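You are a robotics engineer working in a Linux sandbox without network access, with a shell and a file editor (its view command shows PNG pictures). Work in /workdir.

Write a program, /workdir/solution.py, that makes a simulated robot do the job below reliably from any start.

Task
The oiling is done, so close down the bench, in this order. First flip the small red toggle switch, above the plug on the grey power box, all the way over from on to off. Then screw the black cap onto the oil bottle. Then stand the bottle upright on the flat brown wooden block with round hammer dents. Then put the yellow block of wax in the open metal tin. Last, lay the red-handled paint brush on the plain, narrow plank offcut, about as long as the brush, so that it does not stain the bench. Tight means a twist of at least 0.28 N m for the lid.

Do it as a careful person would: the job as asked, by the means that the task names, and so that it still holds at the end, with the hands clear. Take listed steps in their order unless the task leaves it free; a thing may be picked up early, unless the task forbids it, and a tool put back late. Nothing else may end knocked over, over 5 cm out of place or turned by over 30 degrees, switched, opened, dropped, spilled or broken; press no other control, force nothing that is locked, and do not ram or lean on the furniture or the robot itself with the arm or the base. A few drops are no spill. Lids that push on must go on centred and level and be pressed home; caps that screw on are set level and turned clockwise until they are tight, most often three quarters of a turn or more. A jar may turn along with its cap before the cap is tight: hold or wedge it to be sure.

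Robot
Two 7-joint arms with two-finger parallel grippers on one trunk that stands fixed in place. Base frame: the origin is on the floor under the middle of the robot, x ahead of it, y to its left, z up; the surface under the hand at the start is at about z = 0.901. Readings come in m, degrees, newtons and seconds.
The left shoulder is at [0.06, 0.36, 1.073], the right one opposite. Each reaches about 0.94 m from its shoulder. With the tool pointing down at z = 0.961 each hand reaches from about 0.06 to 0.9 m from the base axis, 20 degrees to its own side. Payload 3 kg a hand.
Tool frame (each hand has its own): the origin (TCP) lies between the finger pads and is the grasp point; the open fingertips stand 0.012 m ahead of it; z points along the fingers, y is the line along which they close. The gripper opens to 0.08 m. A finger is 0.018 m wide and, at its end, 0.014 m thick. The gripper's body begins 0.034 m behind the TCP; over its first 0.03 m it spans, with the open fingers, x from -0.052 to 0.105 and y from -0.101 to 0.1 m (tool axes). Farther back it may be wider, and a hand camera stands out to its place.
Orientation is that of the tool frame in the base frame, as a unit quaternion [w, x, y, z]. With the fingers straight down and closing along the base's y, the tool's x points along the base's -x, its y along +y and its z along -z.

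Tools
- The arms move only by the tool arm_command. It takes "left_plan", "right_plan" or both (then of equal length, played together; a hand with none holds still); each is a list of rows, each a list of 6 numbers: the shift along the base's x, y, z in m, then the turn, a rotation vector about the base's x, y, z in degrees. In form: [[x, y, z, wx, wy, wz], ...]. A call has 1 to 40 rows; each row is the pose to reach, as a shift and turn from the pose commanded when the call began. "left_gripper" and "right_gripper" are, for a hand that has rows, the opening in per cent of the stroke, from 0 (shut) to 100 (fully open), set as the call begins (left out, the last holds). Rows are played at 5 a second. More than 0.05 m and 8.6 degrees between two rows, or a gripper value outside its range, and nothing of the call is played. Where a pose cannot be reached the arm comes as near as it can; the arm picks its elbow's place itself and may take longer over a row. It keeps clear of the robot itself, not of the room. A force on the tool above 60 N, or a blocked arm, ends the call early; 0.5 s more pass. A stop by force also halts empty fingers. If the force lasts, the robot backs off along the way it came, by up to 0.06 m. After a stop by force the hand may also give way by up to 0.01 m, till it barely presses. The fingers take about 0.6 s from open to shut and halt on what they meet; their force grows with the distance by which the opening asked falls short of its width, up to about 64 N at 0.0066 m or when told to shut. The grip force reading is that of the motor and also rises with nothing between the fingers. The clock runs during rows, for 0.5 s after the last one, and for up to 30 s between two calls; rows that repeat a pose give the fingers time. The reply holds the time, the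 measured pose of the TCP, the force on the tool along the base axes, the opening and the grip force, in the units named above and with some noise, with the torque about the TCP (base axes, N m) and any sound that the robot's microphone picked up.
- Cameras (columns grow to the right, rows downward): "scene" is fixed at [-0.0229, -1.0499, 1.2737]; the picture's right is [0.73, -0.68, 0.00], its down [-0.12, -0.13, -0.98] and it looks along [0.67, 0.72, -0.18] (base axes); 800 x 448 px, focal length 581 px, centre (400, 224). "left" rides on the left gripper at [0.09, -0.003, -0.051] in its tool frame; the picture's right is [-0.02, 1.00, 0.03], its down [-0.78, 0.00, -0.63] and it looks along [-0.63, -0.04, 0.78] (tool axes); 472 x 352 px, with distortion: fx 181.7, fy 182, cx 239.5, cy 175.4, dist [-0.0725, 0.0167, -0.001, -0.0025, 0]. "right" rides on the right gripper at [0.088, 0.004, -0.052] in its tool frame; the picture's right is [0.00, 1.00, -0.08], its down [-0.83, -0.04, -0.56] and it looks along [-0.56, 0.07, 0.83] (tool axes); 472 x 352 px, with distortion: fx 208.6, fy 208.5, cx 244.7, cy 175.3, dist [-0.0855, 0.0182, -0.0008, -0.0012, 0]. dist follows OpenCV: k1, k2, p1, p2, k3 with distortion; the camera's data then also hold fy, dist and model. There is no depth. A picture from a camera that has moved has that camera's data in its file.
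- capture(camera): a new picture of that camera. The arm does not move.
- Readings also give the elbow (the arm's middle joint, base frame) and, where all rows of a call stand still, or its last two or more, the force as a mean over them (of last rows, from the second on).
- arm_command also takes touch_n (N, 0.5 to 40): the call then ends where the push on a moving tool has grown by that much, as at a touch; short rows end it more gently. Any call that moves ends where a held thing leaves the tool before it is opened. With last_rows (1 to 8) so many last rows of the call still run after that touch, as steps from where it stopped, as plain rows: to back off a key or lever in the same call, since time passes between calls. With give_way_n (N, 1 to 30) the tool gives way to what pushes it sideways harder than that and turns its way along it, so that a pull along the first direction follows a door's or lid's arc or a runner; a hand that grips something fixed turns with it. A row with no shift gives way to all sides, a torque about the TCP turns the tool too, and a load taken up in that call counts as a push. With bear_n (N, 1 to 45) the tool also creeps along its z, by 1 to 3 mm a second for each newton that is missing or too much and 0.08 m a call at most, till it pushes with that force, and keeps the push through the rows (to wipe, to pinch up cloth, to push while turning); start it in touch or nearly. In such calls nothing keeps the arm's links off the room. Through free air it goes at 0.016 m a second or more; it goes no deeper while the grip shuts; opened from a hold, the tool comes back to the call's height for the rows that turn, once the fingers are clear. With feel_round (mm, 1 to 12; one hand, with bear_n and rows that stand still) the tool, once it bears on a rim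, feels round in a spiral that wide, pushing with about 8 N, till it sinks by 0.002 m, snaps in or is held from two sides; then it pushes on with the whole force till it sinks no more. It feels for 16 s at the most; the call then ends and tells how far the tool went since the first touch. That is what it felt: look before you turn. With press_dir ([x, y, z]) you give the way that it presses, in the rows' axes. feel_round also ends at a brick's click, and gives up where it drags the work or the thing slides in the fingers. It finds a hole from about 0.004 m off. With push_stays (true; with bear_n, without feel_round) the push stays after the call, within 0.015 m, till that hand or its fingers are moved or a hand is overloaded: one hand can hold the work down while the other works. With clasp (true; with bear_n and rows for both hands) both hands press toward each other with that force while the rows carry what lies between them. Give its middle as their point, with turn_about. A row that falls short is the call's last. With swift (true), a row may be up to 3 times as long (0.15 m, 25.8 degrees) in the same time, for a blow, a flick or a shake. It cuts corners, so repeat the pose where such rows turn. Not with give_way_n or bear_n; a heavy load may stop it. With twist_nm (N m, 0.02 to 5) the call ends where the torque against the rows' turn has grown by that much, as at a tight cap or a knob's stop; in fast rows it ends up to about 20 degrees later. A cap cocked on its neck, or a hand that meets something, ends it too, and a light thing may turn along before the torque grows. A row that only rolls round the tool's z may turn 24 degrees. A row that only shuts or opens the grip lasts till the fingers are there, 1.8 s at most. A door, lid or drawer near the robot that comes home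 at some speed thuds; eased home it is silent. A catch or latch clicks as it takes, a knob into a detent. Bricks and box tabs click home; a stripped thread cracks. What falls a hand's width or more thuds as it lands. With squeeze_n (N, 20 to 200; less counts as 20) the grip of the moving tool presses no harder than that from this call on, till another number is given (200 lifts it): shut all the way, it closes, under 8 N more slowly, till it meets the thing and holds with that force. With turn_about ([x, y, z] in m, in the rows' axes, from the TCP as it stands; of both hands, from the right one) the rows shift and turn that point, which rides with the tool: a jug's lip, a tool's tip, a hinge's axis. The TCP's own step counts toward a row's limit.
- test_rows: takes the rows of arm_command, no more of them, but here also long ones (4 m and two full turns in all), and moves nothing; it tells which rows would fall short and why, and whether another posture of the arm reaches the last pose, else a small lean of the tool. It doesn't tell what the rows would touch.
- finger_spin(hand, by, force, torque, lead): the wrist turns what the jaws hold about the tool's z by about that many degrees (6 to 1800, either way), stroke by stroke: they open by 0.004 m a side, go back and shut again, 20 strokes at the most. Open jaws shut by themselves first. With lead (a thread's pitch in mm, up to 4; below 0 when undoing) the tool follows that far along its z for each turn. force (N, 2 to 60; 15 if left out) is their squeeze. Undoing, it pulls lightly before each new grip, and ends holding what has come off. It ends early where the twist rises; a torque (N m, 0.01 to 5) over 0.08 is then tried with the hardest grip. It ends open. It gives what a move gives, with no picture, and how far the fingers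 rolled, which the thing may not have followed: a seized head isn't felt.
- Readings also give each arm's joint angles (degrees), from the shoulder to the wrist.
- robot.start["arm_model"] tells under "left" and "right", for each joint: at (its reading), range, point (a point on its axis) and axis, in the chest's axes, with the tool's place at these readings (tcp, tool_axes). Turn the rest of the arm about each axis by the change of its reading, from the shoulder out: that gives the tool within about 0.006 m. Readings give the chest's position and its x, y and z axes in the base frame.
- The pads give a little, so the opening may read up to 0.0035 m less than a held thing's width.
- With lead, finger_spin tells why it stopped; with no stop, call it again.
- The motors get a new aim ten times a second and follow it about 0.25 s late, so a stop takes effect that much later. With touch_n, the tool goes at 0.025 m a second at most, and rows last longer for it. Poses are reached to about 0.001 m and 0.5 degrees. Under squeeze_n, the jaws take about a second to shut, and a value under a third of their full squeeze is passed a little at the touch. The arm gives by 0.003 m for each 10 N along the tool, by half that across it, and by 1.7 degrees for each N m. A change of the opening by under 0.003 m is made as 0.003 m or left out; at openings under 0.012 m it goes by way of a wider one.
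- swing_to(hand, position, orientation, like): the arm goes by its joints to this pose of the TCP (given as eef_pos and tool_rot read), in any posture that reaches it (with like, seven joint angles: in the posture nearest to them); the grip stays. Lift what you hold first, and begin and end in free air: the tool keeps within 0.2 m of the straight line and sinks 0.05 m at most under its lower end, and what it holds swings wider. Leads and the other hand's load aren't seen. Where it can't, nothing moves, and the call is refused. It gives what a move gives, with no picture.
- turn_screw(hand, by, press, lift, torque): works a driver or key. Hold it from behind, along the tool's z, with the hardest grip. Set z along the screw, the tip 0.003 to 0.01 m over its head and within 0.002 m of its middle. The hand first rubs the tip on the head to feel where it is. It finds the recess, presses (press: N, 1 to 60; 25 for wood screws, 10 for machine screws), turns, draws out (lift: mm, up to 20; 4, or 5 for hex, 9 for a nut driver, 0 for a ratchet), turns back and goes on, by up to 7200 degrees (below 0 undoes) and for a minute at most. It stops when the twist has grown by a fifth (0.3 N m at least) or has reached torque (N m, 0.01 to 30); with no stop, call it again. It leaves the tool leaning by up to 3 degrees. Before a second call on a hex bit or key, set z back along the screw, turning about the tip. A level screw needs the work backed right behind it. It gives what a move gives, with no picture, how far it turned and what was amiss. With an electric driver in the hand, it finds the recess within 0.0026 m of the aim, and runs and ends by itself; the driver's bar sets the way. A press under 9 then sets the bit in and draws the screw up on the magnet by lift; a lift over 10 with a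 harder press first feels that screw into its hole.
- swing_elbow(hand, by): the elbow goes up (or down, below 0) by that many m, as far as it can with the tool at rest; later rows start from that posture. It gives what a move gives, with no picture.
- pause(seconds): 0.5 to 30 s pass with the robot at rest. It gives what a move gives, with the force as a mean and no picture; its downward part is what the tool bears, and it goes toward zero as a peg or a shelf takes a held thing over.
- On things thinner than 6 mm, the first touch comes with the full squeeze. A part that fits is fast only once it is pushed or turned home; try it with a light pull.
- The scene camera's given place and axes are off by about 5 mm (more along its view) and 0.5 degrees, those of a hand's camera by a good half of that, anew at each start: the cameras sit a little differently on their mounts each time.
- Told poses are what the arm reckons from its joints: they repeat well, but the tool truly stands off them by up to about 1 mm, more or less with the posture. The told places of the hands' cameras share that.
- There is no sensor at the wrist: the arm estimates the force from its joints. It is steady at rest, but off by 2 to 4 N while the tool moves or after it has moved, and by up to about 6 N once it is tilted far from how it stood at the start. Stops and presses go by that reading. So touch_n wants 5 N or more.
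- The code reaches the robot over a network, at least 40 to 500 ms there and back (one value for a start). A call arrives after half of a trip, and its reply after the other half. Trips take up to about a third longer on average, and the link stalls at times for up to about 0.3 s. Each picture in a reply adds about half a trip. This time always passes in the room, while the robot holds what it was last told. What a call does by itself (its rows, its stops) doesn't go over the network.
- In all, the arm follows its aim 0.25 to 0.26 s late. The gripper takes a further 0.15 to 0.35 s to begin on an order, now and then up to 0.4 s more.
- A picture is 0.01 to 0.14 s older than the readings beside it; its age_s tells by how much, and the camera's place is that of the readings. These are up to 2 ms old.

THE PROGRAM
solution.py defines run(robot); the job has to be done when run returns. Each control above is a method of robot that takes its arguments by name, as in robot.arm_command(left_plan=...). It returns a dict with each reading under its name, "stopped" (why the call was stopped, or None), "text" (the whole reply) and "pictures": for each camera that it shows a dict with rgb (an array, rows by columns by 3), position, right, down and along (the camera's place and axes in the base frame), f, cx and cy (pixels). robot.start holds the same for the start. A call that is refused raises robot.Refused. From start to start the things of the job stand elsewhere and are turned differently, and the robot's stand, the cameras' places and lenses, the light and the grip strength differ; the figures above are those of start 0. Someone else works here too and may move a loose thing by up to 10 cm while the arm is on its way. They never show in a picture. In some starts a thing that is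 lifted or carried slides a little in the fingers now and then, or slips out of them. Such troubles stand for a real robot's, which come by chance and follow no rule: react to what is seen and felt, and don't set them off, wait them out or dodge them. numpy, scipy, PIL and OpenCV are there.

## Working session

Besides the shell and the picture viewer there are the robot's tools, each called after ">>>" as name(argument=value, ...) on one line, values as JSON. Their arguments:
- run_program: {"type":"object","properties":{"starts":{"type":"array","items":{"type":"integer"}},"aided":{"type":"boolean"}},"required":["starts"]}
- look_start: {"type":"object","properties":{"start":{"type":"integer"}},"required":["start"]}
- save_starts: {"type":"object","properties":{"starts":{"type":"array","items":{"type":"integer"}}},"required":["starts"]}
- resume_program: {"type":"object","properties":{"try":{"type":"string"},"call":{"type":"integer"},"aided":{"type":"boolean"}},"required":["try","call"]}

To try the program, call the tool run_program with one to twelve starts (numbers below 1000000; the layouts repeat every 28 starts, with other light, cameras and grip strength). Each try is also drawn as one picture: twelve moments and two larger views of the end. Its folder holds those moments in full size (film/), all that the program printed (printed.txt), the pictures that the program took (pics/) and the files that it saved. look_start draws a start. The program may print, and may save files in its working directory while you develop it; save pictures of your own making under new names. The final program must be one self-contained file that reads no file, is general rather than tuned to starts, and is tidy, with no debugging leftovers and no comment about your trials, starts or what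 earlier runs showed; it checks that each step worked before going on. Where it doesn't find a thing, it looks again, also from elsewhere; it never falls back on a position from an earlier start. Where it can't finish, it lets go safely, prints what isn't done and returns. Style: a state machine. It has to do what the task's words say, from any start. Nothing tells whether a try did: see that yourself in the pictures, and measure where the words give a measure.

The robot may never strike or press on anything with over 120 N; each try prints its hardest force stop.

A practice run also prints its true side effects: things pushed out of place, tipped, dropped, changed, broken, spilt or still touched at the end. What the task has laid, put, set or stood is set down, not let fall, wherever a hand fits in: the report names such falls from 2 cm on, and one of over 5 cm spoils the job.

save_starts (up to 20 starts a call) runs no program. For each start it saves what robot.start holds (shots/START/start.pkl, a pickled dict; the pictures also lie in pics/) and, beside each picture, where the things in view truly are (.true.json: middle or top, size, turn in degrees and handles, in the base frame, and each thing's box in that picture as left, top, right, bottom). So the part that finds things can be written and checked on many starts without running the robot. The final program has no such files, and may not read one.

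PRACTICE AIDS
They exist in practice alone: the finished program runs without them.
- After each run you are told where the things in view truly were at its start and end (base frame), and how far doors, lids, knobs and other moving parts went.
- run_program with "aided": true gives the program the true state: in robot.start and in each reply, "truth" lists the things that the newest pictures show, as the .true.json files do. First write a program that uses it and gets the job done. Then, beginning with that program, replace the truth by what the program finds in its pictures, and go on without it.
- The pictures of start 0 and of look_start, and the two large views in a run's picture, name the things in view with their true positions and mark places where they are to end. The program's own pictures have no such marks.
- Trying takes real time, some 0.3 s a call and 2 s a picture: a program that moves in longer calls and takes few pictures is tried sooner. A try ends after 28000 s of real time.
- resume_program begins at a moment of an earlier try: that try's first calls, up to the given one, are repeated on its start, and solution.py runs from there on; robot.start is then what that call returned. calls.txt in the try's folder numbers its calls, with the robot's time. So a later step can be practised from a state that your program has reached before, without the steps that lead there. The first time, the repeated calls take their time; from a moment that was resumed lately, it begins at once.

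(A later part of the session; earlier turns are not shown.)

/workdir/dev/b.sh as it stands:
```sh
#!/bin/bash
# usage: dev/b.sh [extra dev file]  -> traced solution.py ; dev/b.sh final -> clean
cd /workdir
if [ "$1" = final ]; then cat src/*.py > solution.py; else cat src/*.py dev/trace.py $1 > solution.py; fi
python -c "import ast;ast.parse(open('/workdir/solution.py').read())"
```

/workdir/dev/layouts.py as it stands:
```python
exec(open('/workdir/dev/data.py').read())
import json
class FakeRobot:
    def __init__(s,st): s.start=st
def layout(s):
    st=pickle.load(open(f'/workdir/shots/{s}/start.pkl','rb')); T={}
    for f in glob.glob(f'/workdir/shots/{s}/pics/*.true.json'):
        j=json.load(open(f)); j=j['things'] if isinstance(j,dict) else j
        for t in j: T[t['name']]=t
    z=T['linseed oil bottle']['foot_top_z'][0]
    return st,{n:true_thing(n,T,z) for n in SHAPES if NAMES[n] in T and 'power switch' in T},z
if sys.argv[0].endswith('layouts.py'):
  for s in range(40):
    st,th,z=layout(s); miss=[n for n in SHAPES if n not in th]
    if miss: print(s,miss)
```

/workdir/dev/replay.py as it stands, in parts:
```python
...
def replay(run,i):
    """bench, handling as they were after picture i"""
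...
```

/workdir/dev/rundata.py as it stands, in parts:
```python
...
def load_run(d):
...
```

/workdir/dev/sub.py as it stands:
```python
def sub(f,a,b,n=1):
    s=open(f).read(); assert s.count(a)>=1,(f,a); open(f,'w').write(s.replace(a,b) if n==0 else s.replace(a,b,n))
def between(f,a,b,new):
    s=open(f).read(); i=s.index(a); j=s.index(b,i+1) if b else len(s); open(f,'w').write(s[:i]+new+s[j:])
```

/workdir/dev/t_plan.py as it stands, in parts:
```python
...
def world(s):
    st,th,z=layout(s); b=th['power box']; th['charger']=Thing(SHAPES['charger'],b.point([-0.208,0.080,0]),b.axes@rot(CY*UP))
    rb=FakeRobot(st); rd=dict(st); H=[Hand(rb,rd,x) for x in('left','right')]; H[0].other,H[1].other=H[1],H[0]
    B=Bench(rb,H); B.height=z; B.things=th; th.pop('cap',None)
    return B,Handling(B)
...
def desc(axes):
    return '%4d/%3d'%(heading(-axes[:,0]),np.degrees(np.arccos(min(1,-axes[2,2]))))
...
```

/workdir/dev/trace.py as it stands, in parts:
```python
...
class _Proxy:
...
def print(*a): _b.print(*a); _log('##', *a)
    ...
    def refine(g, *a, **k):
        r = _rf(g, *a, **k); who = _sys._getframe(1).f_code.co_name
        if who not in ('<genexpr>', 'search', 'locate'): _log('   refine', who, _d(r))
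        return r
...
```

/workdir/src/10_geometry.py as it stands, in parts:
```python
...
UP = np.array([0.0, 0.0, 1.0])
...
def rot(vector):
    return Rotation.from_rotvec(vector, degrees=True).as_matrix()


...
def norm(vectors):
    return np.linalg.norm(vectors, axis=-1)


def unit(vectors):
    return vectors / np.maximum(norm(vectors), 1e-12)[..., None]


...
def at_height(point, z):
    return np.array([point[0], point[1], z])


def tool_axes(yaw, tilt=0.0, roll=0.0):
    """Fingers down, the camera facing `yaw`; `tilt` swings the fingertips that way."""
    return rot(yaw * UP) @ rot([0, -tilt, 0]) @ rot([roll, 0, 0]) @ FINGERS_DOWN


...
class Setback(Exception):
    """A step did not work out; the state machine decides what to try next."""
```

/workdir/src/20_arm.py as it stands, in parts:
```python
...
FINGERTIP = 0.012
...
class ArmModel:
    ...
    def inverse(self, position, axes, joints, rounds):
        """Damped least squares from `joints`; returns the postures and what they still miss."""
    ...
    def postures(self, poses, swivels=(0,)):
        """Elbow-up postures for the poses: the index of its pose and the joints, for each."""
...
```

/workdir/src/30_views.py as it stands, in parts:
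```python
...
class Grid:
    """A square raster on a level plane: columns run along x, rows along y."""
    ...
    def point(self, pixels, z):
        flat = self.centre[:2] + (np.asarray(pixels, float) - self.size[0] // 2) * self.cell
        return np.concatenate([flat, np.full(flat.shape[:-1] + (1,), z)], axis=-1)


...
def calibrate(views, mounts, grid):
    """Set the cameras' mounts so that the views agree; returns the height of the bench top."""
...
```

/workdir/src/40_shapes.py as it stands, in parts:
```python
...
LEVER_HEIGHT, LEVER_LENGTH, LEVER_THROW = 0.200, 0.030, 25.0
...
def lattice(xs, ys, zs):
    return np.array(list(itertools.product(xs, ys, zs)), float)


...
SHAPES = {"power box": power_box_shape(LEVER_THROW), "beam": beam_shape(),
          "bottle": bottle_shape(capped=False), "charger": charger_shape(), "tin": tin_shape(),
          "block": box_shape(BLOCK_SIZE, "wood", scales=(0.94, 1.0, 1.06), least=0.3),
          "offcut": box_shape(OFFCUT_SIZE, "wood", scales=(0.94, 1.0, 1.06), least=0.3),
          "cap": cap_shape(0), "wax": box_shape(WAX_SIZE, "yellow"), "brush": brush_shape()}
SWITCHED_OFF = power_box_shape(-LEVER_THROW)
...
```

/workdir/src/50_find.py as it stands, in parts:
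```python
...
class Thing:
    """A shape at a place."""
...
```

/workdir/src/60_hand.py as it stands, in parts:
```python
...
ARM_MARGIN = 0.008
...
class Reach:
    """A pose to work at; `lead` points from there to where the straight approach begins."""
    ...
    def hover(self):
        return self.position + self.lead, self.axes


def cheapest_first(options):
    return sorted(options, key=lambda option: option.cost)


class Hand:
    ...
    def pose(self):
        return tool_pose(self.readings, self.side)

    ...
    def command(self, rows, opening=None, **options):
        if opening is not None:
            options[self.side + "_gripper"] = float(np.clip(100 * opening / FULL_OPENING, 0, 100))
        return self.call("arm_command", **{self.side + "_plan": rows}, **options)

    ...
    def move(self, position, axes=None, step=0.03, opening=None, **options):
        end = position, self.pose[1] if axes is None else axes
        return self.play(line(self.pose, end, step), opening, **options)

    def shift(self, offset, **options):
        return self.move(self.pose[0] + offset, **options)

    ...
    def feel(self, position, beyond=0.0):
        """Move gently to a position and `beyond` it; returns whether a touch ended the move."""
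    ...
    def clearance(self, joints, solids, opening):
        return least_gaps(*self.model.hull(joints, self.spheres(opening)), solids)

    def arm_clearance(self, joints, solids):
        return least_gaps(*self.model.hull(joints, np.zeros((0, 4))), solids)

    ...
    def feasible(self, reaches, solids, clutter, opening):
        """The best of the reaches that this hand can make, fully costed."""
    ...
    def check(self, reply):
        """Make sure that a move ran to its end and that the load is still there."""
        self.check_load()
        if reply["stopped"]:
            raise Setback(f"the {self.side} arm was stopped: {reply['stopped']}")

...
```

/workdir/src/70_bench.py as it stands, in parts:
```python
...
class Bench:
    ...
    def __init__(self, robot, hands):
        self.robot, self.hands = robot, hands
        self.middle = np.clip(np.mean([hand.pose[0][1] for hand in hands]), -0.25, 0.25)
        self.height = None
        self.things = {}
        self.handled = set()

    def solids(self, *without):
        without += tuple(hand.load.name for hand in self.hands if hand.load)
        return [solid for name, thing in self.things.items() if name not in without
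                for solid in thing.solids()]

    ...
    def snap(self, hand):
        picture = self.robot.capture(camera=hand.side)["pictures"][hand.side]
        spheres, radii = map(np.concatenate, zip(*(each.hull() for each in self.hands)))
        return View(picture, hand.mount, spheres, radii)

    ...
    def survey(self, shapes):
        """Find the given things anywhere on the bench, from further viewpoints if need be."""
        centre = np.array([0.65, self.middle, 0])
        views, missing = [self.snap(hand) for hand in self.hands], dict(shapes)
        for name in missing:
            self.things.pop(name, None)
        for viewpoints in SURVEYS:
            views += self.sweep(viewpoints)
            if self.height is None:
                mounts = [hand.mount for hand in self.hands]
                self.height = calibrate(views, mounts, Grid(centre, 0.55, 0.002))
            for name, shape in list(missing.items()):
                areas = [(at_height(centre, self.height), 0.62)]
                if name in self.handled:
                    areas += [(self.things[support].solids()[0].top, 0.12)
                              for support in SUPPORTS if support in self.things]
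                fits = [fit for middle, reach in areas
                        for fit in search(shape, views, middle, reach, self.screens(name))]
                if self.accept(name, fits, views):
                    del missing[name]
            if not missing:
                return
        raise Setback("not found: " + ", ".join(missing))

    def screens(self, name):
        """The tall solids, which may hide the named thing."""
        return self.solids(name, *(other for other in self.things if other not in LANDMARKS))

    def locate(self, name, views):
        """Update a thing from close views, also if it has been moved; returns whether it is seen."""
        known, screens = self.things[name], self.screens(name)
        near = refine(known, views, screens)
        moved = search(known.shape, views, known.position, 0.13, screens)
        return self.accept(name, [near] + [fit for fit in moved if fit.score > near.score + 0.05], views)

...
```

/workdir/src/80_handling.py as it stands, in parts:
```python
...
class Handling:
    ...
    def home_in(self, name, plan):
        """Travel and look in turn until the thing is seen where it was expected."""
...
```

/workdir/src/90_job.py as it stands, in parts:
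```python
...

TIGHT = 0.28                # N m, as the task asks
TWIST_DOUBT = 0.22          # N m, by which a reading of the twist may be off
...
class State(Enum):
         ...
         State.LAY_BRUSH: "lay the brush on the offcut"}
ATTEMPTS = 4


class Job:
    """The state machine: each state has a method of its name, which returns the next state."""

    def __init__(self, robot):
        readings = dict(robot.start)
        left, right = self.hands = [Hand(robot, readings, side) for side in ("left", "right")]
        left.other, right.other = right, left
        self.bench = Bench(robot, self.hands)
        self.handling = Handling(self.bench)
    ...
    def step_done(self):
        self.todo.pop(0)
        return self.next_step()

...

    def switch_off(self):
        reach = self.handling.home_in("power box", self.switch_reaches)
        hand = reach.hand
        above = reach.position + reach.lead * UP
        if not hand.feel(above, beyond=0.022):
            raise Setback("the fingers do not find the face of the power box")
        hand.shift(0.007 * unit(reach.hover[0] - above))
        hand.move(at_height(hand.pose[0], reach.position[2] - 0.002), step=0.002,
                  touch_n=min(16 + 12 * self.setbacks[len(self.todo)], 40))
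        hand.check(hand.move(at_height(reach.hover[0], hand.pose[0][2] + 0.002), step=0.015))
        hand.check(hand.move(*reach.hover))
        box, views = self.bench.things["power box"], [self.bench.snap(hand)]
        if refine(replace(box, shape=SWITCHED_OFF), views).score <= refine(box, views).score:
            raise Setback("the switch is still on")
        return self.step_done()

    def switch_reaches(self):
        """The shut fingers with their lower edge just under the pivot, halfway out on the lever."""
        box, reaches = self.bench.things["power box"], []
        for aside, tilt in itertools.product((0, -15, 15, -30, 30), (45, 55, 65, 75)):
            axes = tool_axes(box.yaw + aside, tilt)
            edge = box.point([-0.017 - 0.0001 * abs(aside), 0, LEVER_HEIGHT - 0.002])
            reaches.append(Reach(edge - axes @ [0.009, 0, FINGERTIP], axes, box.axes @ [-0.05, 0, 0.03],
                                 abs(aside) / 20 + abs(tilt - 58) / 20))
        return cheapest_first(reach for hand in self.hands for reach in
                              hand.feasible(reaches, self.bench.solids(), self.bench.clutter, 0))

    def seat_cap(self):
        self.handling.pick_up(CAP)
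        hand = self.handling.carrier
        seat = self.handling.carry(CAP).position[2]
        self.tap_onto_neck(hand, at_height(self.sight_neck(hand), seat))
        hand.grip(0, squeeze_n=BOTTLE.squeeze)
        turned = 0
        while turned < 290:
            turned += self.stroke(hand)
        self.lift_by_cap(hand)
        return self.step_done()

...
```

View /workdir/tmp/a.png

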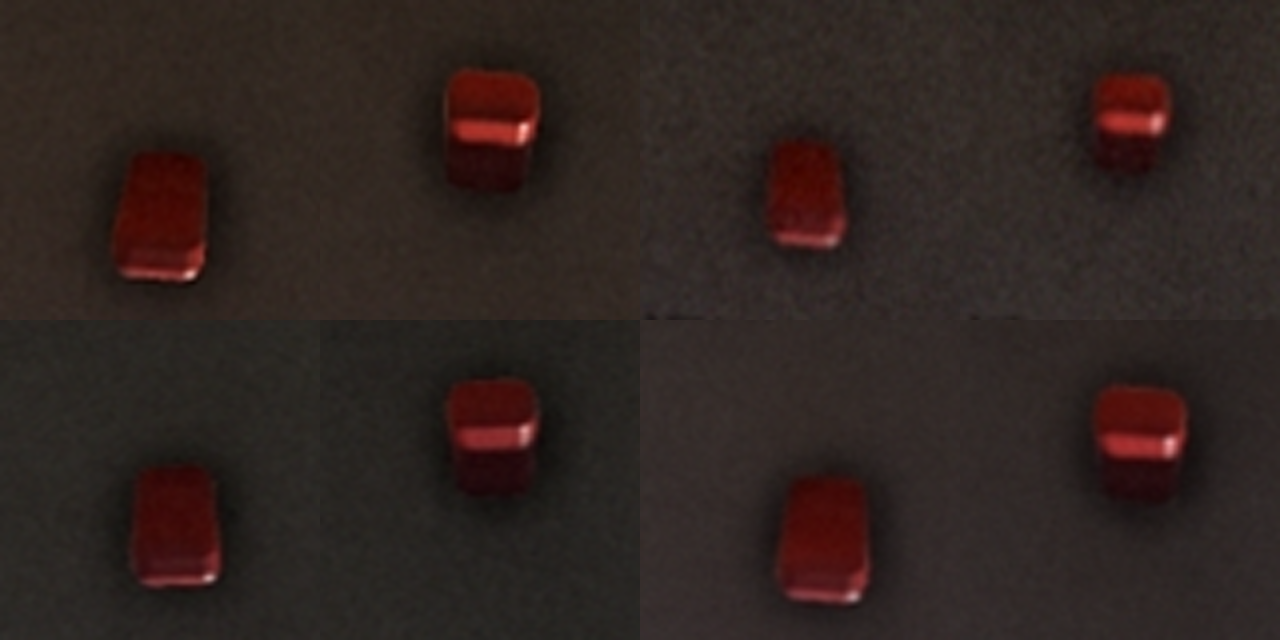

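```bash
cd /workdir && cat > dev/x_switch.py <<'E'

def _sw(self):
    reach = self.handling.home_in("power box", self.switch_reaches)
    hand = reach.hand
    above = reach.position + reach.lead * UP
    hand.feel(above, beyond=0.022)
    hand.shift(0.007 * unit(reach.hover[0] - above))
    hand.move(at_height(hand.pose[0], reach.position[2] + 0.022), step=0.002)
    out = []
    for k in range(25):
        r = hand.command([[0, 0, -0.001, 0, 0, 0]] * 3)
        t = _P.T['power switch']; e = hand.pose[0] + hand.pose[1] @ [0.009, 0, 0.012] - t['pivot']
        out.append('%.0f/%.0f:%.0f(%.0f)%s' % (1e3 * norm(e[:2]), 1e3 * e[2], norm(np.array(r[hand.side + '_ft_force'])), t['now'], ('STOP' + r['stopped'][:80] if r['stopped'] else '') + ('*' if r.get('heard') else '')))
    print(' '.join(out))
    hand.move(at_height(reach.hover[0], hand.pose[0][2] + 0.002), step=0.015)
    return State.END
Job.switch_off = _sw
E
dev/b.sh dev/x_switch.py
```

```text
(no output)
```

>>> run_program(starts=[2,23,8,13], aided=true)

```text
start 2: the program ran to its end; ended at 69 s after 50 calls; force stops 0; side effects: none; picture: runs/017_start2/film.png
truly, at the start (base frame, m): power switch middle [0.961, 0.222, 1.101], turned to 24.9 degrees (shut -25.0, open 25.0); linseed oil bottle middle [0.54, 0.3, 0.979], turned 122.0 degrees; striking block middle [0.504, 0.446, 0.907], turned -164.0 degrees; beeswax block middle [0.561, 0.131, 0.907], turned -28.0 degrees; open tin middle [0.842, 0.477, 0.926], turned 65.0 degrees; paint brush middle [0.754, 0.159, 0.903], turned -3.0 degrees; wood offcut middle [0.357, 0.337, 0.913], turned -71.0 degrees; oak peg middle [0.611, 0.499, 0.907], turned -48.0 degrees
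truly, at the end (base frame, m): power switch middle [0.961, 0.222, 1.089], turned to -25.0 degrees (shut -25.0, open 25.0); linseed oil bottle middle [0.54, 0.3, 0.979], turned 122.0 degrees; striking block middle [0.504, 0.446, 0.907], turned -164.0 degrees; beeswax block middle [0.561, 0.131, 0.907], turned -28.0 degrees; open tin middle [0.842, 0.477, 0.926], turned 65.0 degrees; paint brush middle [0.754, 0.159, 0.903], turned -3.0 degrees; wood offcut middle [0.357, 0.337, 0.913], turned -71.0 degrees; battery charger plug middle [0.961, 0.222, 1.01], turned -85.0 degrees; battery charger cord middle [0.912, 0.24, 0.916]; battery charger middle [0.761, 0.286, 0.922], turned 5.0 degrees; wing nut middle [0.963, 0.393, 0.912], turned 5.0 degrees; cotton rag middle [1.171, 0.383, 0.946], its own corners [[1.081, 0.242, 0.946], [1.28, 0.261, 0.946], [1.255, 0.518, 0.946], [1.056, 0.499, 0.947]], 100% lying open; wood chip middle [0.645, 0.385, 0.897], turned -145.0 degrees; vice jaw middle [0.741, 0.05, 0.829], slid to -0.0 (shut -0.07, open 0.049); lid middle [0.581, 0.229, 0.903], turned -45.0 degrees; wood chip middle [0.971, 0.543, 0.897], turned 164.0 degrees
truly, parts that move: power switch turns from -25 (shut) to 25 (open) degrees: 24.9 at the start, -25 to 24.9 on the way, -25 at the end; second timber screw slides from 0 (shut) to 35 (open) mm: 0 at the start, 0 to 0 on the way, 0 at the end; first timber screw slides from 0 (shut) to 35 (open) mm: 0 at the start, 0 to 0 on the way, 0 at the end; vice jaw slides from -70 (shut) to 49 (open) mm: -0 at the start, -0 to -0 on the way, -0 at the end; square lock nut turns from 0 (shut) to 180 (open) degrees: 180 at the start, 180 to 180 on the way, 180 at the end
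21/18:1(25) 21/17:1(25) 21/16:1(25) 21/15:2(25) 21/15:3(25) 21/15:4(24) 21/15:5(24) 21/15:6(24) 21/15:8(24) 22/15:9(24) 22/15:10(24) 22/15:11(23) 22/15:13(23) 22/15:13(23) 22/15:14(23) 22/15:15(23) 22/14:16(23) 22/14:17(23) 22/14:18(23) 22/14:20(22) 21/-2:1(-25)* 21/-3:2(-25) 21/-4:2(-25) 21/-4:4(-25) 21/-4:5(-25)
Not done: flip the switch to off; put the cap on the bottle; screw the cap tight; stand the bottle on the block; put the wax in the tin; lay the brush on the offcut

start 23: the program ran to its end; ended at 62 s after 50 calls; force stops 0; side effects: none; picture: runs/017_start23/film.png
truly, at the start (base frame, m): power switch middle [0.802, -0.642, 1.108], turned to 24.9 degrees (shut -25.0, open 25.0); linseed oil bottle middle [0.678, -0.284, 0.986], turned -179.0 degrees; striking block middle [0.734, -0.122, 0.915], turned 62.0 degrees; beeswax block middle [0.615, -0.389, 0.914], turned 38.0 degrees; open tin middle [0.879, -0.402, 0.933], turned 112.0 degrees; paint brush middle [0.623, -0.506, 0.91], turned -51.0 degrees; wood offcut middle [0.529, -0.145, 0.919], turned -50.0 degrees
truly, at the end (base frame, m): power switch middle [0.802, -0.642, 1.095], turned to -25.0 degrees (shut -25.0, open 25.0); linseed oil bottle middle [0.678, -0.284, 0.986], turned -179.0 degrees; striking block middle [0.734, -0.122, 0.915], turned 62.0 degrees; beeswax block middle [0.615, -0.389, 0.914], turned 38.0 degrees; open tin middle [0.879, -0.402, 0.933], turned 112.0 degrees; paint brush middle [0.623, -0.506, 0.91], turned -51.0 degrees; wood offcut middle [0.529, -0.145, 0.919], turned -50.0 degrees; battery charger plug middle [0.801, -0.641, 1.017], turned -139.0 degrees; battery charger cord middle [0.787, -0.591, 0.922]; battery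 charger middle [0.735, -0.442, 0.929], turned -49.0 degrees; wing nut middle [0.941, -0.542, 0.92], turned -49.0 degrees; cotton rag middle [1.055, -0.717, 0.952], its own corners [[0.887, -0.727, 0.953], [1.02, -0.877, 0.953], [1.214, -0.706, 0.953], [1.081, -0.556, 0.954]], 100% lying open; wood chip middle [0.766, -0.311, 0.904], turned 129.0 degrees; vice jaw middle [0.533, -0.564, 0.835], slid to -0.0 (shut -0.07, open 0.049); lid middle [0.586, -0.317, 0.91], turned -43.0 degrees; combination square middle [0.816, -0.98, 0.958], turned -139.0 degrees
truly, parts that move: power switch turns from -25 (shut) to 25 (open) degrees: 24.9 at the start, -25 to 24.9 on the way, -25 at the end; vice jaw slides from -70 (shut) to 49 (open) mm: -0 at the start, -0 to -0 on the way, -0 at the end; square lock nut turns from 0 (shut) to 180 (open) degrees: 180 at the start, 180 to 180 on the way, 180 at the end
19/20:2(25) 19/19:1(25) 19/18:2(25) 19/17:2(25) 19/16:2(25) 19/15:2(25) 19/14:2(25) 19/14:2(25) 19/14:2(25) 19/14:3(24) 19/14:5(24) 19/14:6(24) 19/13:8(24) 19/13:9(24) 19/13:11(24) 19/13:12(24) 20/13:14(23) 20/13:15(23) 20/13:16(23) 20/13:18(23) 20/13:19(22) 20/13:21(22) 20/13:21(22) 20/-3:2(-25)* 20/-4:2(-25)
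Not done: flip the switch to off; put the cap on the bottle; screw the cap tight; stand the bottle on the block; put the wax in the tin; lay the brush on the offcut

start 8: the program ran to its end; ended at 65 s after 50 calls; force stops 0; side effects: none; picture: runs/017_start8/film.png
truly, at the start (base frame, m): power switch middle [0.793, -0.664, 1.109], turned to 24.9 degrees (shut -25.0, open 25.0); linseed oil bottle middle [0.543, -0.265, 0.987], turned -64.0 degrees; striking block middle [0.578, -0.002, 0.915], turned 135.0 degrees; beeswax block middle [0.644, -0.36, 0.915], turned -125.0 degrees; open tin middle [0.891, -0.432, 0.934], turned -165.0 degrees; paint brush middle [0.565, -0.505, 0.911], turned -41.0 degrees; wood offcut middle [0.434, -0.189, 0.92], turned 44.0 degrees; lid middle [0.502, -0.331, 0.911], turned -44.0 degrees; vice jaw middle [0.518, -0.611, 0.836], slid to -0.0 (shut -0.07, open 0.049)
truly, at the end (base frame, m): power switch middle [0.793, -0.664, 1.096], turned to -25.0 degrees (shut -25.0, open 25.0); linseed oil bottle middle [0.543, -0.265, 0.987], turned -64.0 degrees; striking block middle [0.578, -0.002, 0.915], turned 135.0 degrees; beeswax block middle [0.644, -0.36, 0.915], turned -125.0 degrees; open tin middle [0.891, -0.432, 0.934], turned -165.0 degrees; paint brush middle [0.565, -0.505, 0.911], turned -41.0 degrees; wood offcut middle [0.434, -0.189, 0.92], turned 44.0 degrees; battery charger plug middle [0.792, -0.663, 1.018], turned -134.0 degrees; battery charger cord middle [0.774, -0.615, 0.923]; battery charger middle [0.708, -0.471, 0.93], turned -44.0 degrees; wing nut middle [0.922, -0.552, 0.92], turned -44.0 degrees; cotton rag middle [1.051, -0.715, 0.953], its own corners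 [[0.886, -0.741, 0.954], [1.032, -0.878, 0.954], [1.209, -0.691, 0.954], [1.063, -0.553, 0.955]], 100% lying open; wood chip middle [0.731, -0.331, 0.905], turned 75.0 degrees; wood chip middle [1.055, -0.455, 0.905], turned -107.0 degrees; combination square middle [0.838, -0.999, 0.959], turned -134.0 degrees; lid middle [0.502, -0.331, 0.911], turned -44.0 degrees
truly, parts that move: power switch turns from -25 (shut) to 25 (open) degrees: 24.9 at the start, -25 to 24.9 on the way, -25 at the end; vice jaw slides from -70 (shut) to 49 (open) mm: -0 at the start, -0 to -0 on the way, -0 at the end; square lock nut turns from 0 (shut) to 180 (open) degrees: 180 at the start, 180 to 180 on the way, 180 at the end
18/20:5(25) 18/19:4(25) 18/17:5(25) 18/16:4(25) 18/15:5(25) 18/14:5(25) 18/14:5(25) 18/13:6(25) 18/13:7(24) 18/13:9(24) 18/13:10(24) 18/13:11(24) 18/13:13(24) 18/13:14(24) 18/13:15(24) 18/13:17(23) 19/13:18(23) 18/13:20(23) 18/13:20(23) 19/13:21(23) 19/13:22(22) 19/13:24(22) 19/-3:4(-25)* 18/-4:4(-25) 18/-4:5(-25)
Not done: flip the switch to off; put the cap on the bottle; screw the cap tight; stand the bottle on the block; put the wax in the tin; lay the brush on the offcut

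start 13: the program ran to its end; ended at 62 s after 50 calls; force stops 0; side effects: none; picture: runs/017_start13/film.png
truly, at the start (base frame, m): power switch middle [0.712, -0.679, 1.109], turned to 24.9 degrees (shut -25.0, open 25.0); linseed oil bottle middle [0.556, -0.244, 0.986], turned 129.0 degrees; striking block middle [0.587, 0.052, 0.915], turned -144.0 degrees; beeswax block middle [0.541, -0.403, 0.914], turned 36.0 degrees; open tin middle [0.747, -0.141, 0.934], turned 130.0 degrees; paint brush middle [0.544, -0.547, 0.911], turned -53.0 degrees; wood offcut middle [0.357, -0.069, 0.92], turned 38.0 degrees
truly, at the end (base frame, m): power switch middle [0.712, -0.679, 1.096], turned to -25.0 degrees (shut -25.0, open 25.0); linseed oil bottle middle [0.556, -0.244, 0.986], turned 129.0 degrees; striking block middle [0.587, 0.052, 0.915], turned -144.0 degrees; beeswax block middle [0.541, -0.403, 0.914], turned 36.0 degrees; open tin middle [0.747, -0.141, 0.934], turned 130.0 degrees; paint brush middle [0.544, -0.547, 0.911], turned -53.0 degrees; wood offcut middle [0.357, -0.069, 0.92], turned 38.0 degrees; battery charger plug middle [0.712, -0.678, 1.017], turned -142.0 degrees; battery charger cord middle [0.7, -0.628, 0.923]; battery charger middle [0.654, -0.477, 0.929], turned -52.0 degrees; wing nut middle [0.855, -0.585, 0.92], turned -52.0 degrees; cotton rag middle [0.962, -0.764, 0.953], its own corners [[0.794, -0.768, 0.953], [0.921, -0.923, 0.953], [1.121, -0.76, 0.953], [0.995, -0.605, 0.955]], 100% lying open; vice jaw middle [0.447, -0.59, 0.836], slid to -0.0 (shut -0.07, open 0.049); wood chip middle [0.689, -0.327, 0.904], turned 139.0 degrees; lid middle [0.493, -0.348, 0.91], turned -30.0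 degrees; wood chip middle [0.986, -0.518, 0.904], turned -102.0 degrees
truly, parts that move: power switch turns from -25 (shut) to 25 (open) degrees: 24.9 at the start, -25 to 24.9 on the way, -25 at the end; vice jaw slides from -70 (shut) to 49 (open) mm: -0 at the start, -0 to -0 on the way, -0 at the end; square lock nut turns from 0 (shut) to 180 (open) degrees: 180 at the start, 180 to 180 on the way, 180 at the end
21/21:1(25) 21/20:1(25) 21/19:1(25) 21/18:1(25) 21/17:1(25) 20/16:1(25) 21/15:0(25) 21/14:0(25) 20/13:2(25) 21/13:3(24) 21/13:5(24) 21/13:7(23) 21/13:7(23) 21/13:8(23) 21/13:10(22) 21/11:10(19) 22/10:9(15) 20/4:2(-25)* 20/3:2(-25) 20/2:2(-25) 20/1:2(-25) 21/0:2(-25) 21/0:2(-25) 21/-2:2(-25) 21/-3:1(-25)
Not done: flip the switch to off; put the cap on the bottle; screw the cap tight; stand the bottle on the block; put the wax in the tin; lay the brush on the offcut
```

```bash
cd /workdir && cat > tmp/e.py <<'E'
exec(open('dev/sub.py').read())
between('src/90_job.py','    def switch_off(self):','    def seat_cap(self):','''    def switch_off(self):
        """Touch the box over the lever, then stroke down and out, the way the lever swings."""
        reach = self.handling.home_in("power box", self.switch_reaches)
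        hand, box = reach.hand, self.bench.things["power box"]
        if not hand.feel(reach.position + reach.lead * UP, beyond=0.012):
            raise Setback("the fingers do not find the face of the power box")
        out = 0.023 - overhang(box.axes.T @ reach.axes)
        start, end = (hand.pose[0] - box.axes @ shift for shift in ([max(out - 0.013, 0.001), 0, 0], [out, 0, 0.03]))
        hand.move(start)
        hand.move(end, step=0.002, touch_n=40)
        hand.check(hand.move(at_height(reach.hover[0], hand.pose[0][2] + 0.002), step=0.015))
        hand.check(hand.move(*reach.hover))
        views = [self.bench.snap(hand)]
        if refine(replace(box, shape=SWITCHED_OFF), views).score <= refine(box, views).score:
            raise Setback("the switch is still on")
        return self.step_done()

    def switch_reaches(self):
        """The shut fingers at the root of the lever: no part of the stroke is lower or farther."""
        box, reaches = self.bench.things["power box"], []
        for aside, tilt in itertools.product((0, -12, 12, -24, 24), (45, 55, 65, 75, 85)):
            axes = tool_axes(aside, tilt)
            position = [-0.003 - overhang(axes), 0, LEVER_HEIGHT - 0.002] - axes @ FINGER_EDGE
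            reaches.append(Reach(box.point(position), box.axes @ axes, box.axes @ [-0.05, 0, 0.03],
                                 abs(aside) / 20 + abs(tilt - 60) / 30))
        return cheapest_first(reach for hand in self.hands for reach in
                              hand.feasible(reaches, self.bench.solids(), self.bench.clutter, 0))

''')
sub('src/90_job.py','''ATTEMPTS = 4

''','''ATTEMPTS = 4
FINGER_EDGE = np.array([0.009, 0, FINGERTIP])


def overhang(axes):
    """How far the shut fingertips stand out along x beyond their lower edge."""
    return max((lattice((-0.009, 0.009), (-0.01, 0.01), [FINGERTIP]) - FINGER_EDGE) @ axes[0])

''')
E
python tmp/e.py; dev/b.sh; cat > tmp/t.py <<'E'
exec(open('/workdir/dev/t_plan.py').read())
np.set_printoptions(precision=3,suppress=True,linewidth=200)
for s in range(28):
    B,W=world(s); J=Job.__new__(Job); J.bench=B; J.hands=B.hands; o='%2d'%s
    for r in J.switch_reaches()[:3 if s in(2,4,21,25) else 1]:
        m=r.hand.model; q,_=m.inverse(r.position,r.axes,r.posture,30)
        o+=' | %s %s c%.1f %s g%.3f'%(r.hand.side[0],desc(r.axes),r.cost,q[0].round().astype(int),r.hand.arm_clearance(q,B.solids()+B.clutter)[0])
    print(o)
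E
python tmp/t.py
```

```text
 0 | r  -50/ 55 c0.6 [-19  19 -15 103 -63  12  77] g0.157
 1 | r  -45/ 55 c0.6 [-16  39 -14  76 -36  17  53] g0.133
 2 | l    4/ 55 c0.5 [ 34  62 -47  54  39  23   3] g0.101 | l    4/ 75 c1.1 [ 28  60 -43  60 -31  -6  68] g0.044 | l   -7/ 65 c1.2 [ 25  56 -24  58  53   6 -34] g0.094
 3 | r  -50/ 55 c0.6 [ -9  20 -16 101 -63  20  82] g0.156
 4
 5 | r  -40/ 55 c0.6 [  4  39 -17  75 -43  27  68] g0.147
 6 | r  -43/ 55 c0.6 [ -1  34 -18  83 -47  22  69] g0.149
 7 | r  -45/ 55 c0.6 [  3  25 -17  93 -56  27  80] g0.156
 8 | r  -43/ 55 c0.6 [ -9  26 -17  94 -52  14  69] g0.148
 9 | r  -46/ 55 c0.6 [ 28  60 -70  85  57  20   0] g0.118
10 | r  -46/ 55 c0.6 [ 34  67 -77  80  56  28  10] g0.091
11 | r  -38/ 55 c0.6 [ -8  27 -16  94 -48  11  62] g0.141
12 | r  -38/ 55 c0.6 [ -5  32 -17  87 -45  14  62] g0.128
13 | r  -51/ 55 c0.6 [-15  15 -13 107 -70  19  86] g0.155
14 | r  -40/ 55 c0.6 [  3  29 -18  89 -52  22  74] g0.155
15 | r  -39/ 55 c0.6 [ 15  35 -18  79 -48  33  77] g0.157
16 | r  -49/ 55 c0.6 [  2  29 -19  89 -55  27  80] g0.156
17 | r  -45/ 55 c0.6 [ -7  24 -17  97 -58  17  76] g0.157
18 | r  -41/ 55 c0.6 [-11  25 -18  98 -53   9  67] g0.146
19 | r  -47/ 55 c0.6 [-12  19 -15 103 -64  16  79] g0.156
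20 | r  -46/ 55 c0.6 [ -4  22 -16  97 -59  21  79] g0.156
21 | l    4/ 55 c0.5 [ 11  47  -6  63 -24  18  33] g0.108 | l    4/ 75 c1.1 [ 30  56 -46  67 -31  -9  68] g0.056 | l   -7/ 65 c1.2 [ 24  50 -20  64  54   4 -39] g0.103
22 | r  -39/ 55 c0.6 [ -9  29 -17  91 -46  11  61] g0.140
23 | r  -49/ 55 c0.6 [ -5  27 -18  92 -55  22  76] g0.157
24 | r  -40/ 55 c0.6 [ -5  30 -17  90 -48  15  66] g0.145
25 | r   23/ 65 c2.2 [  1  68  30  35 -11  17 -19] g0.101 | r   11/ 75 c2.4 [  8  72   9  30 -22   3  14] g0.058
26 | r  -48/ 55 c0.6 [ -5  28 -18  91 -54  21  76] g0.146
27 | r  -45/ 55 c0.6 [ -3  21 -16  99 -61  22  80] g0.156
```

```bash
cd /workdir && cat > tmp/t.py <<'E'
exec(open('/workdir/dev/t_plan.py').read())
np.set_printoptions(precision=3,suppress=True,linewidth=200)
for s in (4,32,2,30): 
    B,W=world(s); print(s,B.things['power box'].position,B.things['bottle'].position,B.things['wax'].position)
B,W=world(4); box=B.things['power box']; h=B.hands[0]; m=h.model
for aside,tilt in itertools.product((0,-15,-30,15),(65,75,85,95)):
    axes=tool_axes(aside,tilt); o='%3d %2d'%(aside,tilt)
    P=[box.point(np.array(e)-axes@FINGER_EDGE) for e in ([-0.05,0,.228],[-0.003-overhang(axes),0,.228],[-0.026,0,.198])]; A=box.axes@axes
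    idx,Q=m.postures([(P[0],A)])
    for q in Q:
        o+=' | %s'%q.round().astype(int)
        for p in P[1:]:
            w,miss=m.inverse(p,A,q,30); o+=' %.3f%s'%(h.arm_clearance(w,B.solids()+B.clutter)[0],'!' if miss[0]>5e-4 else '')
    print(o)
E
python tmp/t.py
```

```text
4 [1.006 0.202 0.899] [0.409 0.302 0.899] [0.646 0.214 0.899]
32 [1.006 0.202 0.899] [0.409 0.302 0.899] [0.646 0.214 0.899]
2 [0.975 0.223 0.895] [0.54  0.3   0.895] [0.561 0.131 0.895]
30 [0.975 0.223 0.895] [0.54  0.3   0.895] [0.561 0.131 0.895]
  0 65 | [ 39  62 -51  58  52  12  -8] 0.002! 0.028 | [ 17  49 -15  61 -28   8  42] 0.003! 0.042
  0 75 | [ 40  66 -51  56  67   1 -20] -0.037! 0.015 | [ 29  55 -39  63 -28  -6  59] -0.029! 0.031
  0 85 | [ 30  68 -31  44  73 -15 -42] -0.025! -0.013 | [ 39  68 -63  65  -5 -17  61] -0.025! 0.008
  0 95 | [ 22  75 -17  32  53 -26 -34] -0.057! -0.049 | [ 40  80 -70  60  28 -22  42] -0.019! -0.040
-15 65 | [ 22  51 -16  59  50   8 -39] -0.023 0.036 | [  1  50  13  63 -16   3   5] -0.006 0.040
-15 75 | [ 14  53   5  53  71  -4 -74] -0.039 0.019 | [  3  52   7  64 -23 -11  16] -0.026 0.023
-15 85 | [   4   68   39   20  126  -11 -161] -0.043! -0.037 | [ 10  57  -8  60 -19 -24  24] -0.051! -0.020
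-15 95
-30 65 | [ 11  49   0  57  58  19 -64] 0.002! 0.036 | [-14  56  42  61  -8  10 -29] -0.021! 0.035
-30 75 | [  5  50  12  56  79  12 -92] -0.013 0.039 | [-21  65  56  63 -29   0 -22] -0.015 0.025
-30 85 | [  -1   51   24   54  106   13 -126] -0.031 0.037 | [-24  79  70  56 -62  -5  -7] -0.061 -0.008
-30 95 | [  -7   51   28   58  128   22 -151] -0.028 0.043 | [-22  95  92  52 -76  -7 -19] -0.055 -0.021
 15 65 | [ 45  77 -80  54  54  27  21] -0.022! -0.004 | [ 24  52 -23  55 -39  23  64] -0.017! 0.027
 15 75 | [ 32  54 -41  59 -48  14  85] -0.002! 0.039
 15 85 | [ 41  63 -63  60 -53   7 108] -0.050! 0.037
 15 95 | [ 48  83 -92  64 -30   0 115] -0.060! 0.012
```

```bash
cd /workdir && cat > tmp/t.py <<'E'
exec(open('/workdir/dev/replay.py').read())
from multiprocessing import Pool
np.set_printoptions(precision=1,suppress=True,linewidth=200)
def f(d):
    V,K,m=load_run(d); t=np.array(V[12].truth['power switch']['pivot'])
    b=Thing(SHAPES['power box'],*K[0]['things']['power box'])
    e=lambda x:(x.point(.2*UP)-t)@b.axes*1e3
    return np.r_[e(b),e(refine(b,[V[12]]))[:2],e(refine(b,V[:13]))[:2],e(refine(b,V[:13],shifts=(0,1,2))),e(refine(b,[V[12]],shifts=(0,1,2)))]
D=sorted(glob.glob('/workdir/runs/01[45]_*'))
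R=np.array(Pool(2).map(f,D))
for d,r in zip(D,R): print(d[-11:],r)
print(R.mean(0),R.std(0),sep='\n')
E
python tmp/t.py
```

```text
/014_start1 [ 1.5  1.3  0.2 -0.1  0.5 -0.1  0.5  0.2  0.5  0.6 -0.5  0.4  2.1]
014_start10 [ 3.5  1.9 -0.5  6.5  2.   2.8  1.2  1.3  0.9  1.1  6.4  2.4  2.4]
014_start11 [ 1.9 -0.6 -1.  -3.1 -1.4  0.6 -1.3 -0.4 -1.3  0.1 -0.2 -1.2  2.8]
014_start12 [-2.6  1.9  4.   0.5  1.9 -0.9  1.8 -1.5  1.7  3.3 -0.1  1.9  3.7]
/014_start2 [ 1.2  1.4 -0.9  0.2  0.3  0.8  0.4  0.2  0.3  1.2  2.1  1.2  2.6]
/014_start3 [-0.3  0.5 -0.1 -0.1  0.2 -0.2  0.2 -0.1  0.2  0.   0.   0.2  0.1]
/014_start4 [ 0.4  1.  -1.4 -2.8  1.  -2.2  1.2 -2.3  1.  -1.5 -2.8  0.9 -1.5]
/014_start5 [-0.3  0.1  1.1 -2.9  0.1  0.7  1.   1.4  1.1  0.2 -2.9  0.1  1. ]
/014_start6 [ 1.3 -0.6 -0.1  0.8 -1.   1.  -1.   1.1 -1.   0.3  1.3 -1.1  0.3]
/014_start7 [ 0.6  1.   0.2  0.1  0.6  0.2  0.6  0.2  0.6  0.3 -0.5  0.7  1.9]
/014_start8 [ 3.  -1.  -0.  -2.4 -0.8 -0.  -0.7  1.1 -0.7  1.   0.7 -0.6  0.9]
/014_start9 [ 0.1 -0.1 -0.   1.1 -0.4  0.8 -0.5  0.8 -0.5 -0.2  1.4 -0.4  2.1]
015_start10 [ 3.4  1.5 -0.4 -2.   1.2  4.   2.2  1.3  0.5  0.9  4.   2.   2.1]
015_start11 [ 2.9 -0.  -0.7  4.6  0.4  3.6  0.4  4.1  0.6 -1.1  3.8  0.5  2.3]
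015_start13 [-3.4 -0.2  1.7 -4.8  0.8 -4.1  0.5 -3.4  0.8  2.  -4.8  0.8  1.7]
015_start14 [-1.   0.3  1.9 -0.6  1.2 -0.3  1.   0.1  1.   1.2 -0.8  1.3  2.5]
015_start15 [ 1.1  0.4 -0.3 -0.6  0.1 -0.1  0.1  0.3  0.   0.2  0.4  0.   2.5]
015_start16 [ 1.7  0.2 -1.3 -2.5  0.6  0.7 -0.2  0.3 -0.2 -0.6  1.3 -0.2  1.9]
/015_start2 [ 1.5  1.3 -0.9 -4.6  0.6  0.2  1.7 -0.4  1.8  0.4 -0.4  1.7  2.4]
015_start21 [ 0.9 -0.9 -0.3  0.9  0.   1.  -0.1  1.  -0.1 -0.3  0.9  0.  -0.4]
015_start23 [ 0.4  0.5  0.7 -0.1 -0.9 -0.3 -0.8 -0.2 -0.8  0.8 -0.1 -0.9  0.7]
015_start26 [-0.  -0.2  1.9 -0.8  0.1 -0.4  0.  -0.4  0.   1.9 -0.7  0.1  2. ]
/015_start4 [ 0.3  1.1 -1.6 -5.1  0.9 -0.1  0.1 -0.1  0.2 -0.9 -2.2  0.2 -0.4]
/015_start8 [ 3.2 -0.5 -0.2 -1.  -0.3  0.5 -0.4  1.2 -0.4  0.8  0.2 -0.3  2.5]
[ 0.9  0.4  0.1 -0.8  0.3  0.3  0.3  0.2  0.3  0.5  0.3  0.4  1.6]
[1.7 0.9 1.3 2.6 0.8 1.6 0.9 1.4 0.8 1.  2.3 1.  1.2]
```

```bash
cd /workdir && cat > tmp/e.py <<'E'
exec(open('dev/sub.py').read())
between('src/90_job.py','    def switch_off(self):','    def seat_cap(self):','''    def switch_off(self):
        """Swipe across the lever's tip, so that the fingers run out freely when it snaps over."""
        reach = self.handling.home_in("power box", self.switch_reaches)
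        hand, box = reach.hand, self.bench.things["power box"]
        if hand.feel(reach.position):
            hand.shift(0.004 * unit(reach.lead))
        hand.shift(box.axes @ SWIPE, step=0.002, touch_n=40)
        hand.check(hand.move(at_height(reach.hover[0], hand.pose[0][2] + 0.002), step=0.015))
        hand.check(hand.move(*reach.hover))
        views = [self.bench.snap(hand)]
        if refine(replace(box, shape=SWITCHED_OFF), views).score <= refine(box, views).score:
            raise Setback("the switch is still on")
        return self.step_done()

    def switch_reaches(self):
        """The shut fingers just over the outer end of the lever, with room for the swipe."""
        bench, reaches, options = self.bench, [], []
        box, solids = bench.things["power box"], bench.solids()
        edge = box.point(LEVER_HEIGHT * UP + LEVER_ON @ [0.007 - LEVER_LENGTH, 0, 0.011])
        for aside, tilt in itertools.product((0, -12, 12, -24, 24), (48, 58, 68, 78)):
            axes = tool_axes(box.yaw + aside, tilt)
            reaches.append(Reach(edge - axes @ [0.009, 0, FINGERTIP], axes, box.axes @ [-0.048, 0, 0.014],
                                 abs(aside) / 20 + abs(tilt - 68) / 20))
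        for hand in self.hands:
            for reach in hand.feasible(reaches, solids, bench.clutter, 0):
                end, _ = hand.model.inverse(reach.position + box.axes @ SWIPE, reach.axes, reach.posture, 20)
                if hand.clearance(end, solids + bench.clutter, 0)[0] > ARM_MARGIN:
                    options.append(reach)
        return cheapest_first(options)

''')
between('src/90_job.py','FINGER_EDGE =','class Job','''

''')
sub('src/90_job.py','TIGHT = 0.28 ','''LEVER_ON = rot([0, LEVER_THROW, 0])
SWIPE = -0.046 * LEVER_ON[:, 2]
TIGHT = 0.28 ''')
sub('src/70_bench.py','''        known, screens = self.things[name], self.screens(name)
''','''        known, screens = self.things[name], self.screens(name)
        if name == "power box":
            views = views + self.first_views
''')
sub('src/70_bench.py','''                self.height = calibrate(views, mounts, Grid(centre, 0.55, 0.002))
''','''                self.height = calibrate(views, mounts, Grid(centre, 0.55, 0.002))
                self.first_views = list(views)
''')
sub('src/70_bench.py','''        self.things = {}
''','''        self.first_views = []
        self.things = {}
''')
E
python tmp/e.py; dev/b.sh; cat > dev/t_switch.py <<'E'
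exec(open('/workdir/dev/t_plan.py').read())
np.set_printoptions(precision=3,suppress=True,linewidth=200)
for s in range(28):
    B,W=world(s); J=Job.__new__(Job); J.bench=B; J.hands=B.hands; o='%2d'%s
    for r in J.switch_reaches()[:3 if s in(2,4,21,25) else 1]:
        m=r.hand.model; q,_=m.inverse(r.position,r.axes,r.posture,30)
        o+=' | %s %s c%.1f %s g%.3f'%(r.hand.side[0],desc(r.axes),r.cost,q[0].round().astype(int),r.hand.arm_clearance(q,B.solids()+B.clutter)[0])
    print(o)
E
python dev/t_switch.py
```

```text
 0 | r  -50/ 48 c1.3 [ 26  33 -62 104  25  16   9] g0.156
 1 | r  -45/ 68 c0.3 [ -4  40 -35  78 -58   5  83] g0.141
 2 | l    4/ 68 c0.2 [ 20  51 -22  62 -35   4  54] g0.071 | l    4/ 48 c1.2 [ 10  54  -1  46 -17  35  25] g0.121 | l   -7/ 58 c1.3 [ 26  53 -27  58  40  16 -20] g0.115
 3 | r  -50/ 68 c1.0 [ -3  18 -21 101 -93  22 111] g0.173
 4 | l    1/ 68 c2.1 [ 13  63 -11  40 -26  13  38] g0.017 | l   13/ 78 c3.3 [ 23  66 -37  39 -41  14  77] g0.017 | l  -22/ 68 c3.9 [ -5  67  36  40 -15  12 -20] g0.012
 5 | r  -40/ 68 c0.3 [ 13  38 -30  78 -64  20  92] g0.157
 6 | r  -43/ 68 c0.5 [  9  34 -32  85 -72  16  97] g0.169
 7 | r  -45/ 68 c0.6 [ 10  23 -24  94 -81  27 104] g0.173
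 8 | r  -43/ 68 c0.9 [  3  27 -33  92 -88   9 107] g0.173
 9 | r  -46/ 68 c0.6 [  3  34 -36  86 -74   9  99] g0.171
10 | r  -46/ 68 c0.4 [  7  34 -31  83 -70  18  96] g0.165
11 | r  -38/ 68 c1.2 [  9  31 -40  90 -86   2 108] g0.173
12 | r  -38/ 68 c0.8 [ 10  35 -40  86 -74   4 100] g0.173
13 | r  -51/ 68 c1.2 [ -10   13  -16  107 -100   22  115] g0.173
14 | r  -40/ 68 c0.6 [ 12  29 -29  90 -78  19 101] g0.173
15 | r  -39/ 68 c0.4 [ 22  34 -27  82 -68  30  97] g0.168
16 | r  -49/ 68 c0.7 [  9  28 -28  91 -78  26 104] g0.173
17 | r  -45/ 68 c1.0 [  2  23 -27  96 -91  16 109] g0.173
18 | r  -41/ 48 c1.2 [-17  22  -8  97 -34  18  46] g0.168
19 | r  -47/ 68 c1.1 [ -6  17 -21 102 -99  17 113] g0.173
20 | r  -46/ 68 c0.8 [  3  21 -23  98 -89  21 107] g0.173
21 | l    4/ 68 c0.2 [ 20  46 -23  68 -37   2  55] g0.088 | l    4/ 48 c1.2 [ 29  53 -38  55  26  33   6] g0.128 | l   -7/ 58 c1.3 [ 25  48 -25  65  39  15 -22] g0.122
22 | r  -39/ 68 c1.2 [  8  33 -42  88 -81   1 105] g0.173
23 | r  -49/ 68 c0.7 [  3  26 -28  93 -83  20 104] g0.173
24 | r  -40/ 68 c0.7 [  8  31 -35  89 -80   9 102] g0.173
25 | r    0/ 68 c0.5 [ 15  63 -11  37 -26  15  38] g0.081 | r   11/ 78 c1.6 [  8  66   3  39 -25  -3  22] g0.062 | r  -12/ 78 c1.7 [ 24  66 -34  37 -42  17  76] g0.074
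26 | r  -48/ 68 c0.7 [  4  27 -29  92 -82  19 104] g0.173
27 | r  -45/ 68 c0.8 [  3  19 -22  99 -90  22 108] g0.173
```

```bash
cd /workdir && cat > tmp/t.py <<'E'
exec(open('/workdir/dev/t_plan.py').read())
np.set_printoptions(precision=3,suppress=True,linewidth=200)
B,W=world(4); box=B.things['power box']; h=B.hands[0]; m=h.model
edge = box.point(LEVER_HEIGHT * UP + LEVER_ON @ [0.007 - LEVER_LENGTH, 0, 0.011])
for aside,tilt in itertools.product((0,-10,-20),(50,55,60,65,70)):
    A=tool_axes(box.yaw+aside,tilt); o='%3d %2d'%(aside,tilt); p=edge-A@[.009,0,.012]
    idx,Q=m.postures([(p+[-.048,0,.014],A)],(0,-30,30))
    for q in Q[1::2]:
        w,miss=m.inverse(p,A,q,30); o+=' | %s %.3f%s'%(w[0].round().astype(int),h.arm_clearance(w,B.solids()+B.clutter)[0],'!' if miss[0]>5e-4 else '')
    print(o)
E
python tmp/t.py
```

```text
  0 50 | [14 62 -9 33 -5 36 18] 0.021! | [ 12  75 -15  10   2  44  16] -0.047! | [ 11  68  -2  21 -12  41  18] -0.014!
  0 55 | [ 16  61 -14  39  -3  27  19] 0.032! | [ 17  60 -16  40   0  27  18] 0.036! | [ 14  61 -10  38  -8  27  21] 0.031!
  0 60 | [ 14  70 -14  24  -5  28  21] -0.020! | [ 15  71 -18  22   0  29  20] -0.027! | [ 13  70 -10  24  -9  28  22] -0.020!
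  0 65 | [ 12  64  -7  37 -24  17  33] 0.012 | [ 17  64 -20  38  -5  16  25] 0.014 | [  6  65   9  34 -43  21  39] 0.006
  0 70 | [ 14  63 -14  41 -27  10  41] 0.018 | [ 19  64 -24  42  -8   8  31] 0.019 | [  8  63   0  38 -46  13  48] 0.014
-10 50 | [10 68  1 23 -3 39  2] -0.012! | [11 68 -4 22  2 39  2] -0.013! | [ 8 68  6 22 -8 40  4] -0.015!
-10 55 | [10 65 -1 31 -2 30  3] 0.005! | [11 65 -3 31  1 30  2] 0.005! | [ 9 65  3 30 -6 30  4] 0.002!
-10 60 | [  7  68   8  27 -13  25   6] -0.014 | [11 67 -4 29  3 24  2] -0.009 | [  7  69   9  26 -15  25   7] -0.016
-10 65 | [  6  63   8  39 -17  13  11] 0.016 | [10 63 -2 40 -2 12  4] 0.018 | [  1  65  20  37 -35  15  18] 0.010
-10 70 | [  6  63   6  42 -21   5  16] 0.016 | [ 9 63  0 43 -9  4  9] 0.018 | [  2  65  15  40 -37   7  24] 0.011
-20 50 | [  8  75  11  10  -2  45 -12] -0.046! | [  8  75   7  10   3  45 -12] -0.047! | [  5  69  17  22  -7  40 -11] -0.014!
-20 55 | [  5  66  13  29  -1  31 -13] 0.002! | [  6  65  11  31   1  30 -14] 0.007! | [  4  66  16  30  -5  31 -12] 0.004!
-20 60 | [  5  70  16  24  -2  27 -15] -0.021! | [  6  70  13  24   1  27 -16] -0.021! | [  4  70  20  24  -7  27 -14] -0.021!
-20 65 | [ -1  65  25  39 -12  15 -12] 0.012 | [  2  64  19  39  -2  14 -17] 0.015 | [ -4  68  36  37 -28  16  -6] 0.006
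-20 70 | [ -3  66  31  42 -19   7 -10] 0.013 | [ -2  65  28  42 -14   7 -13] 0.015 | [ -6  68  37  40 -31   9  -4] 0.008
```

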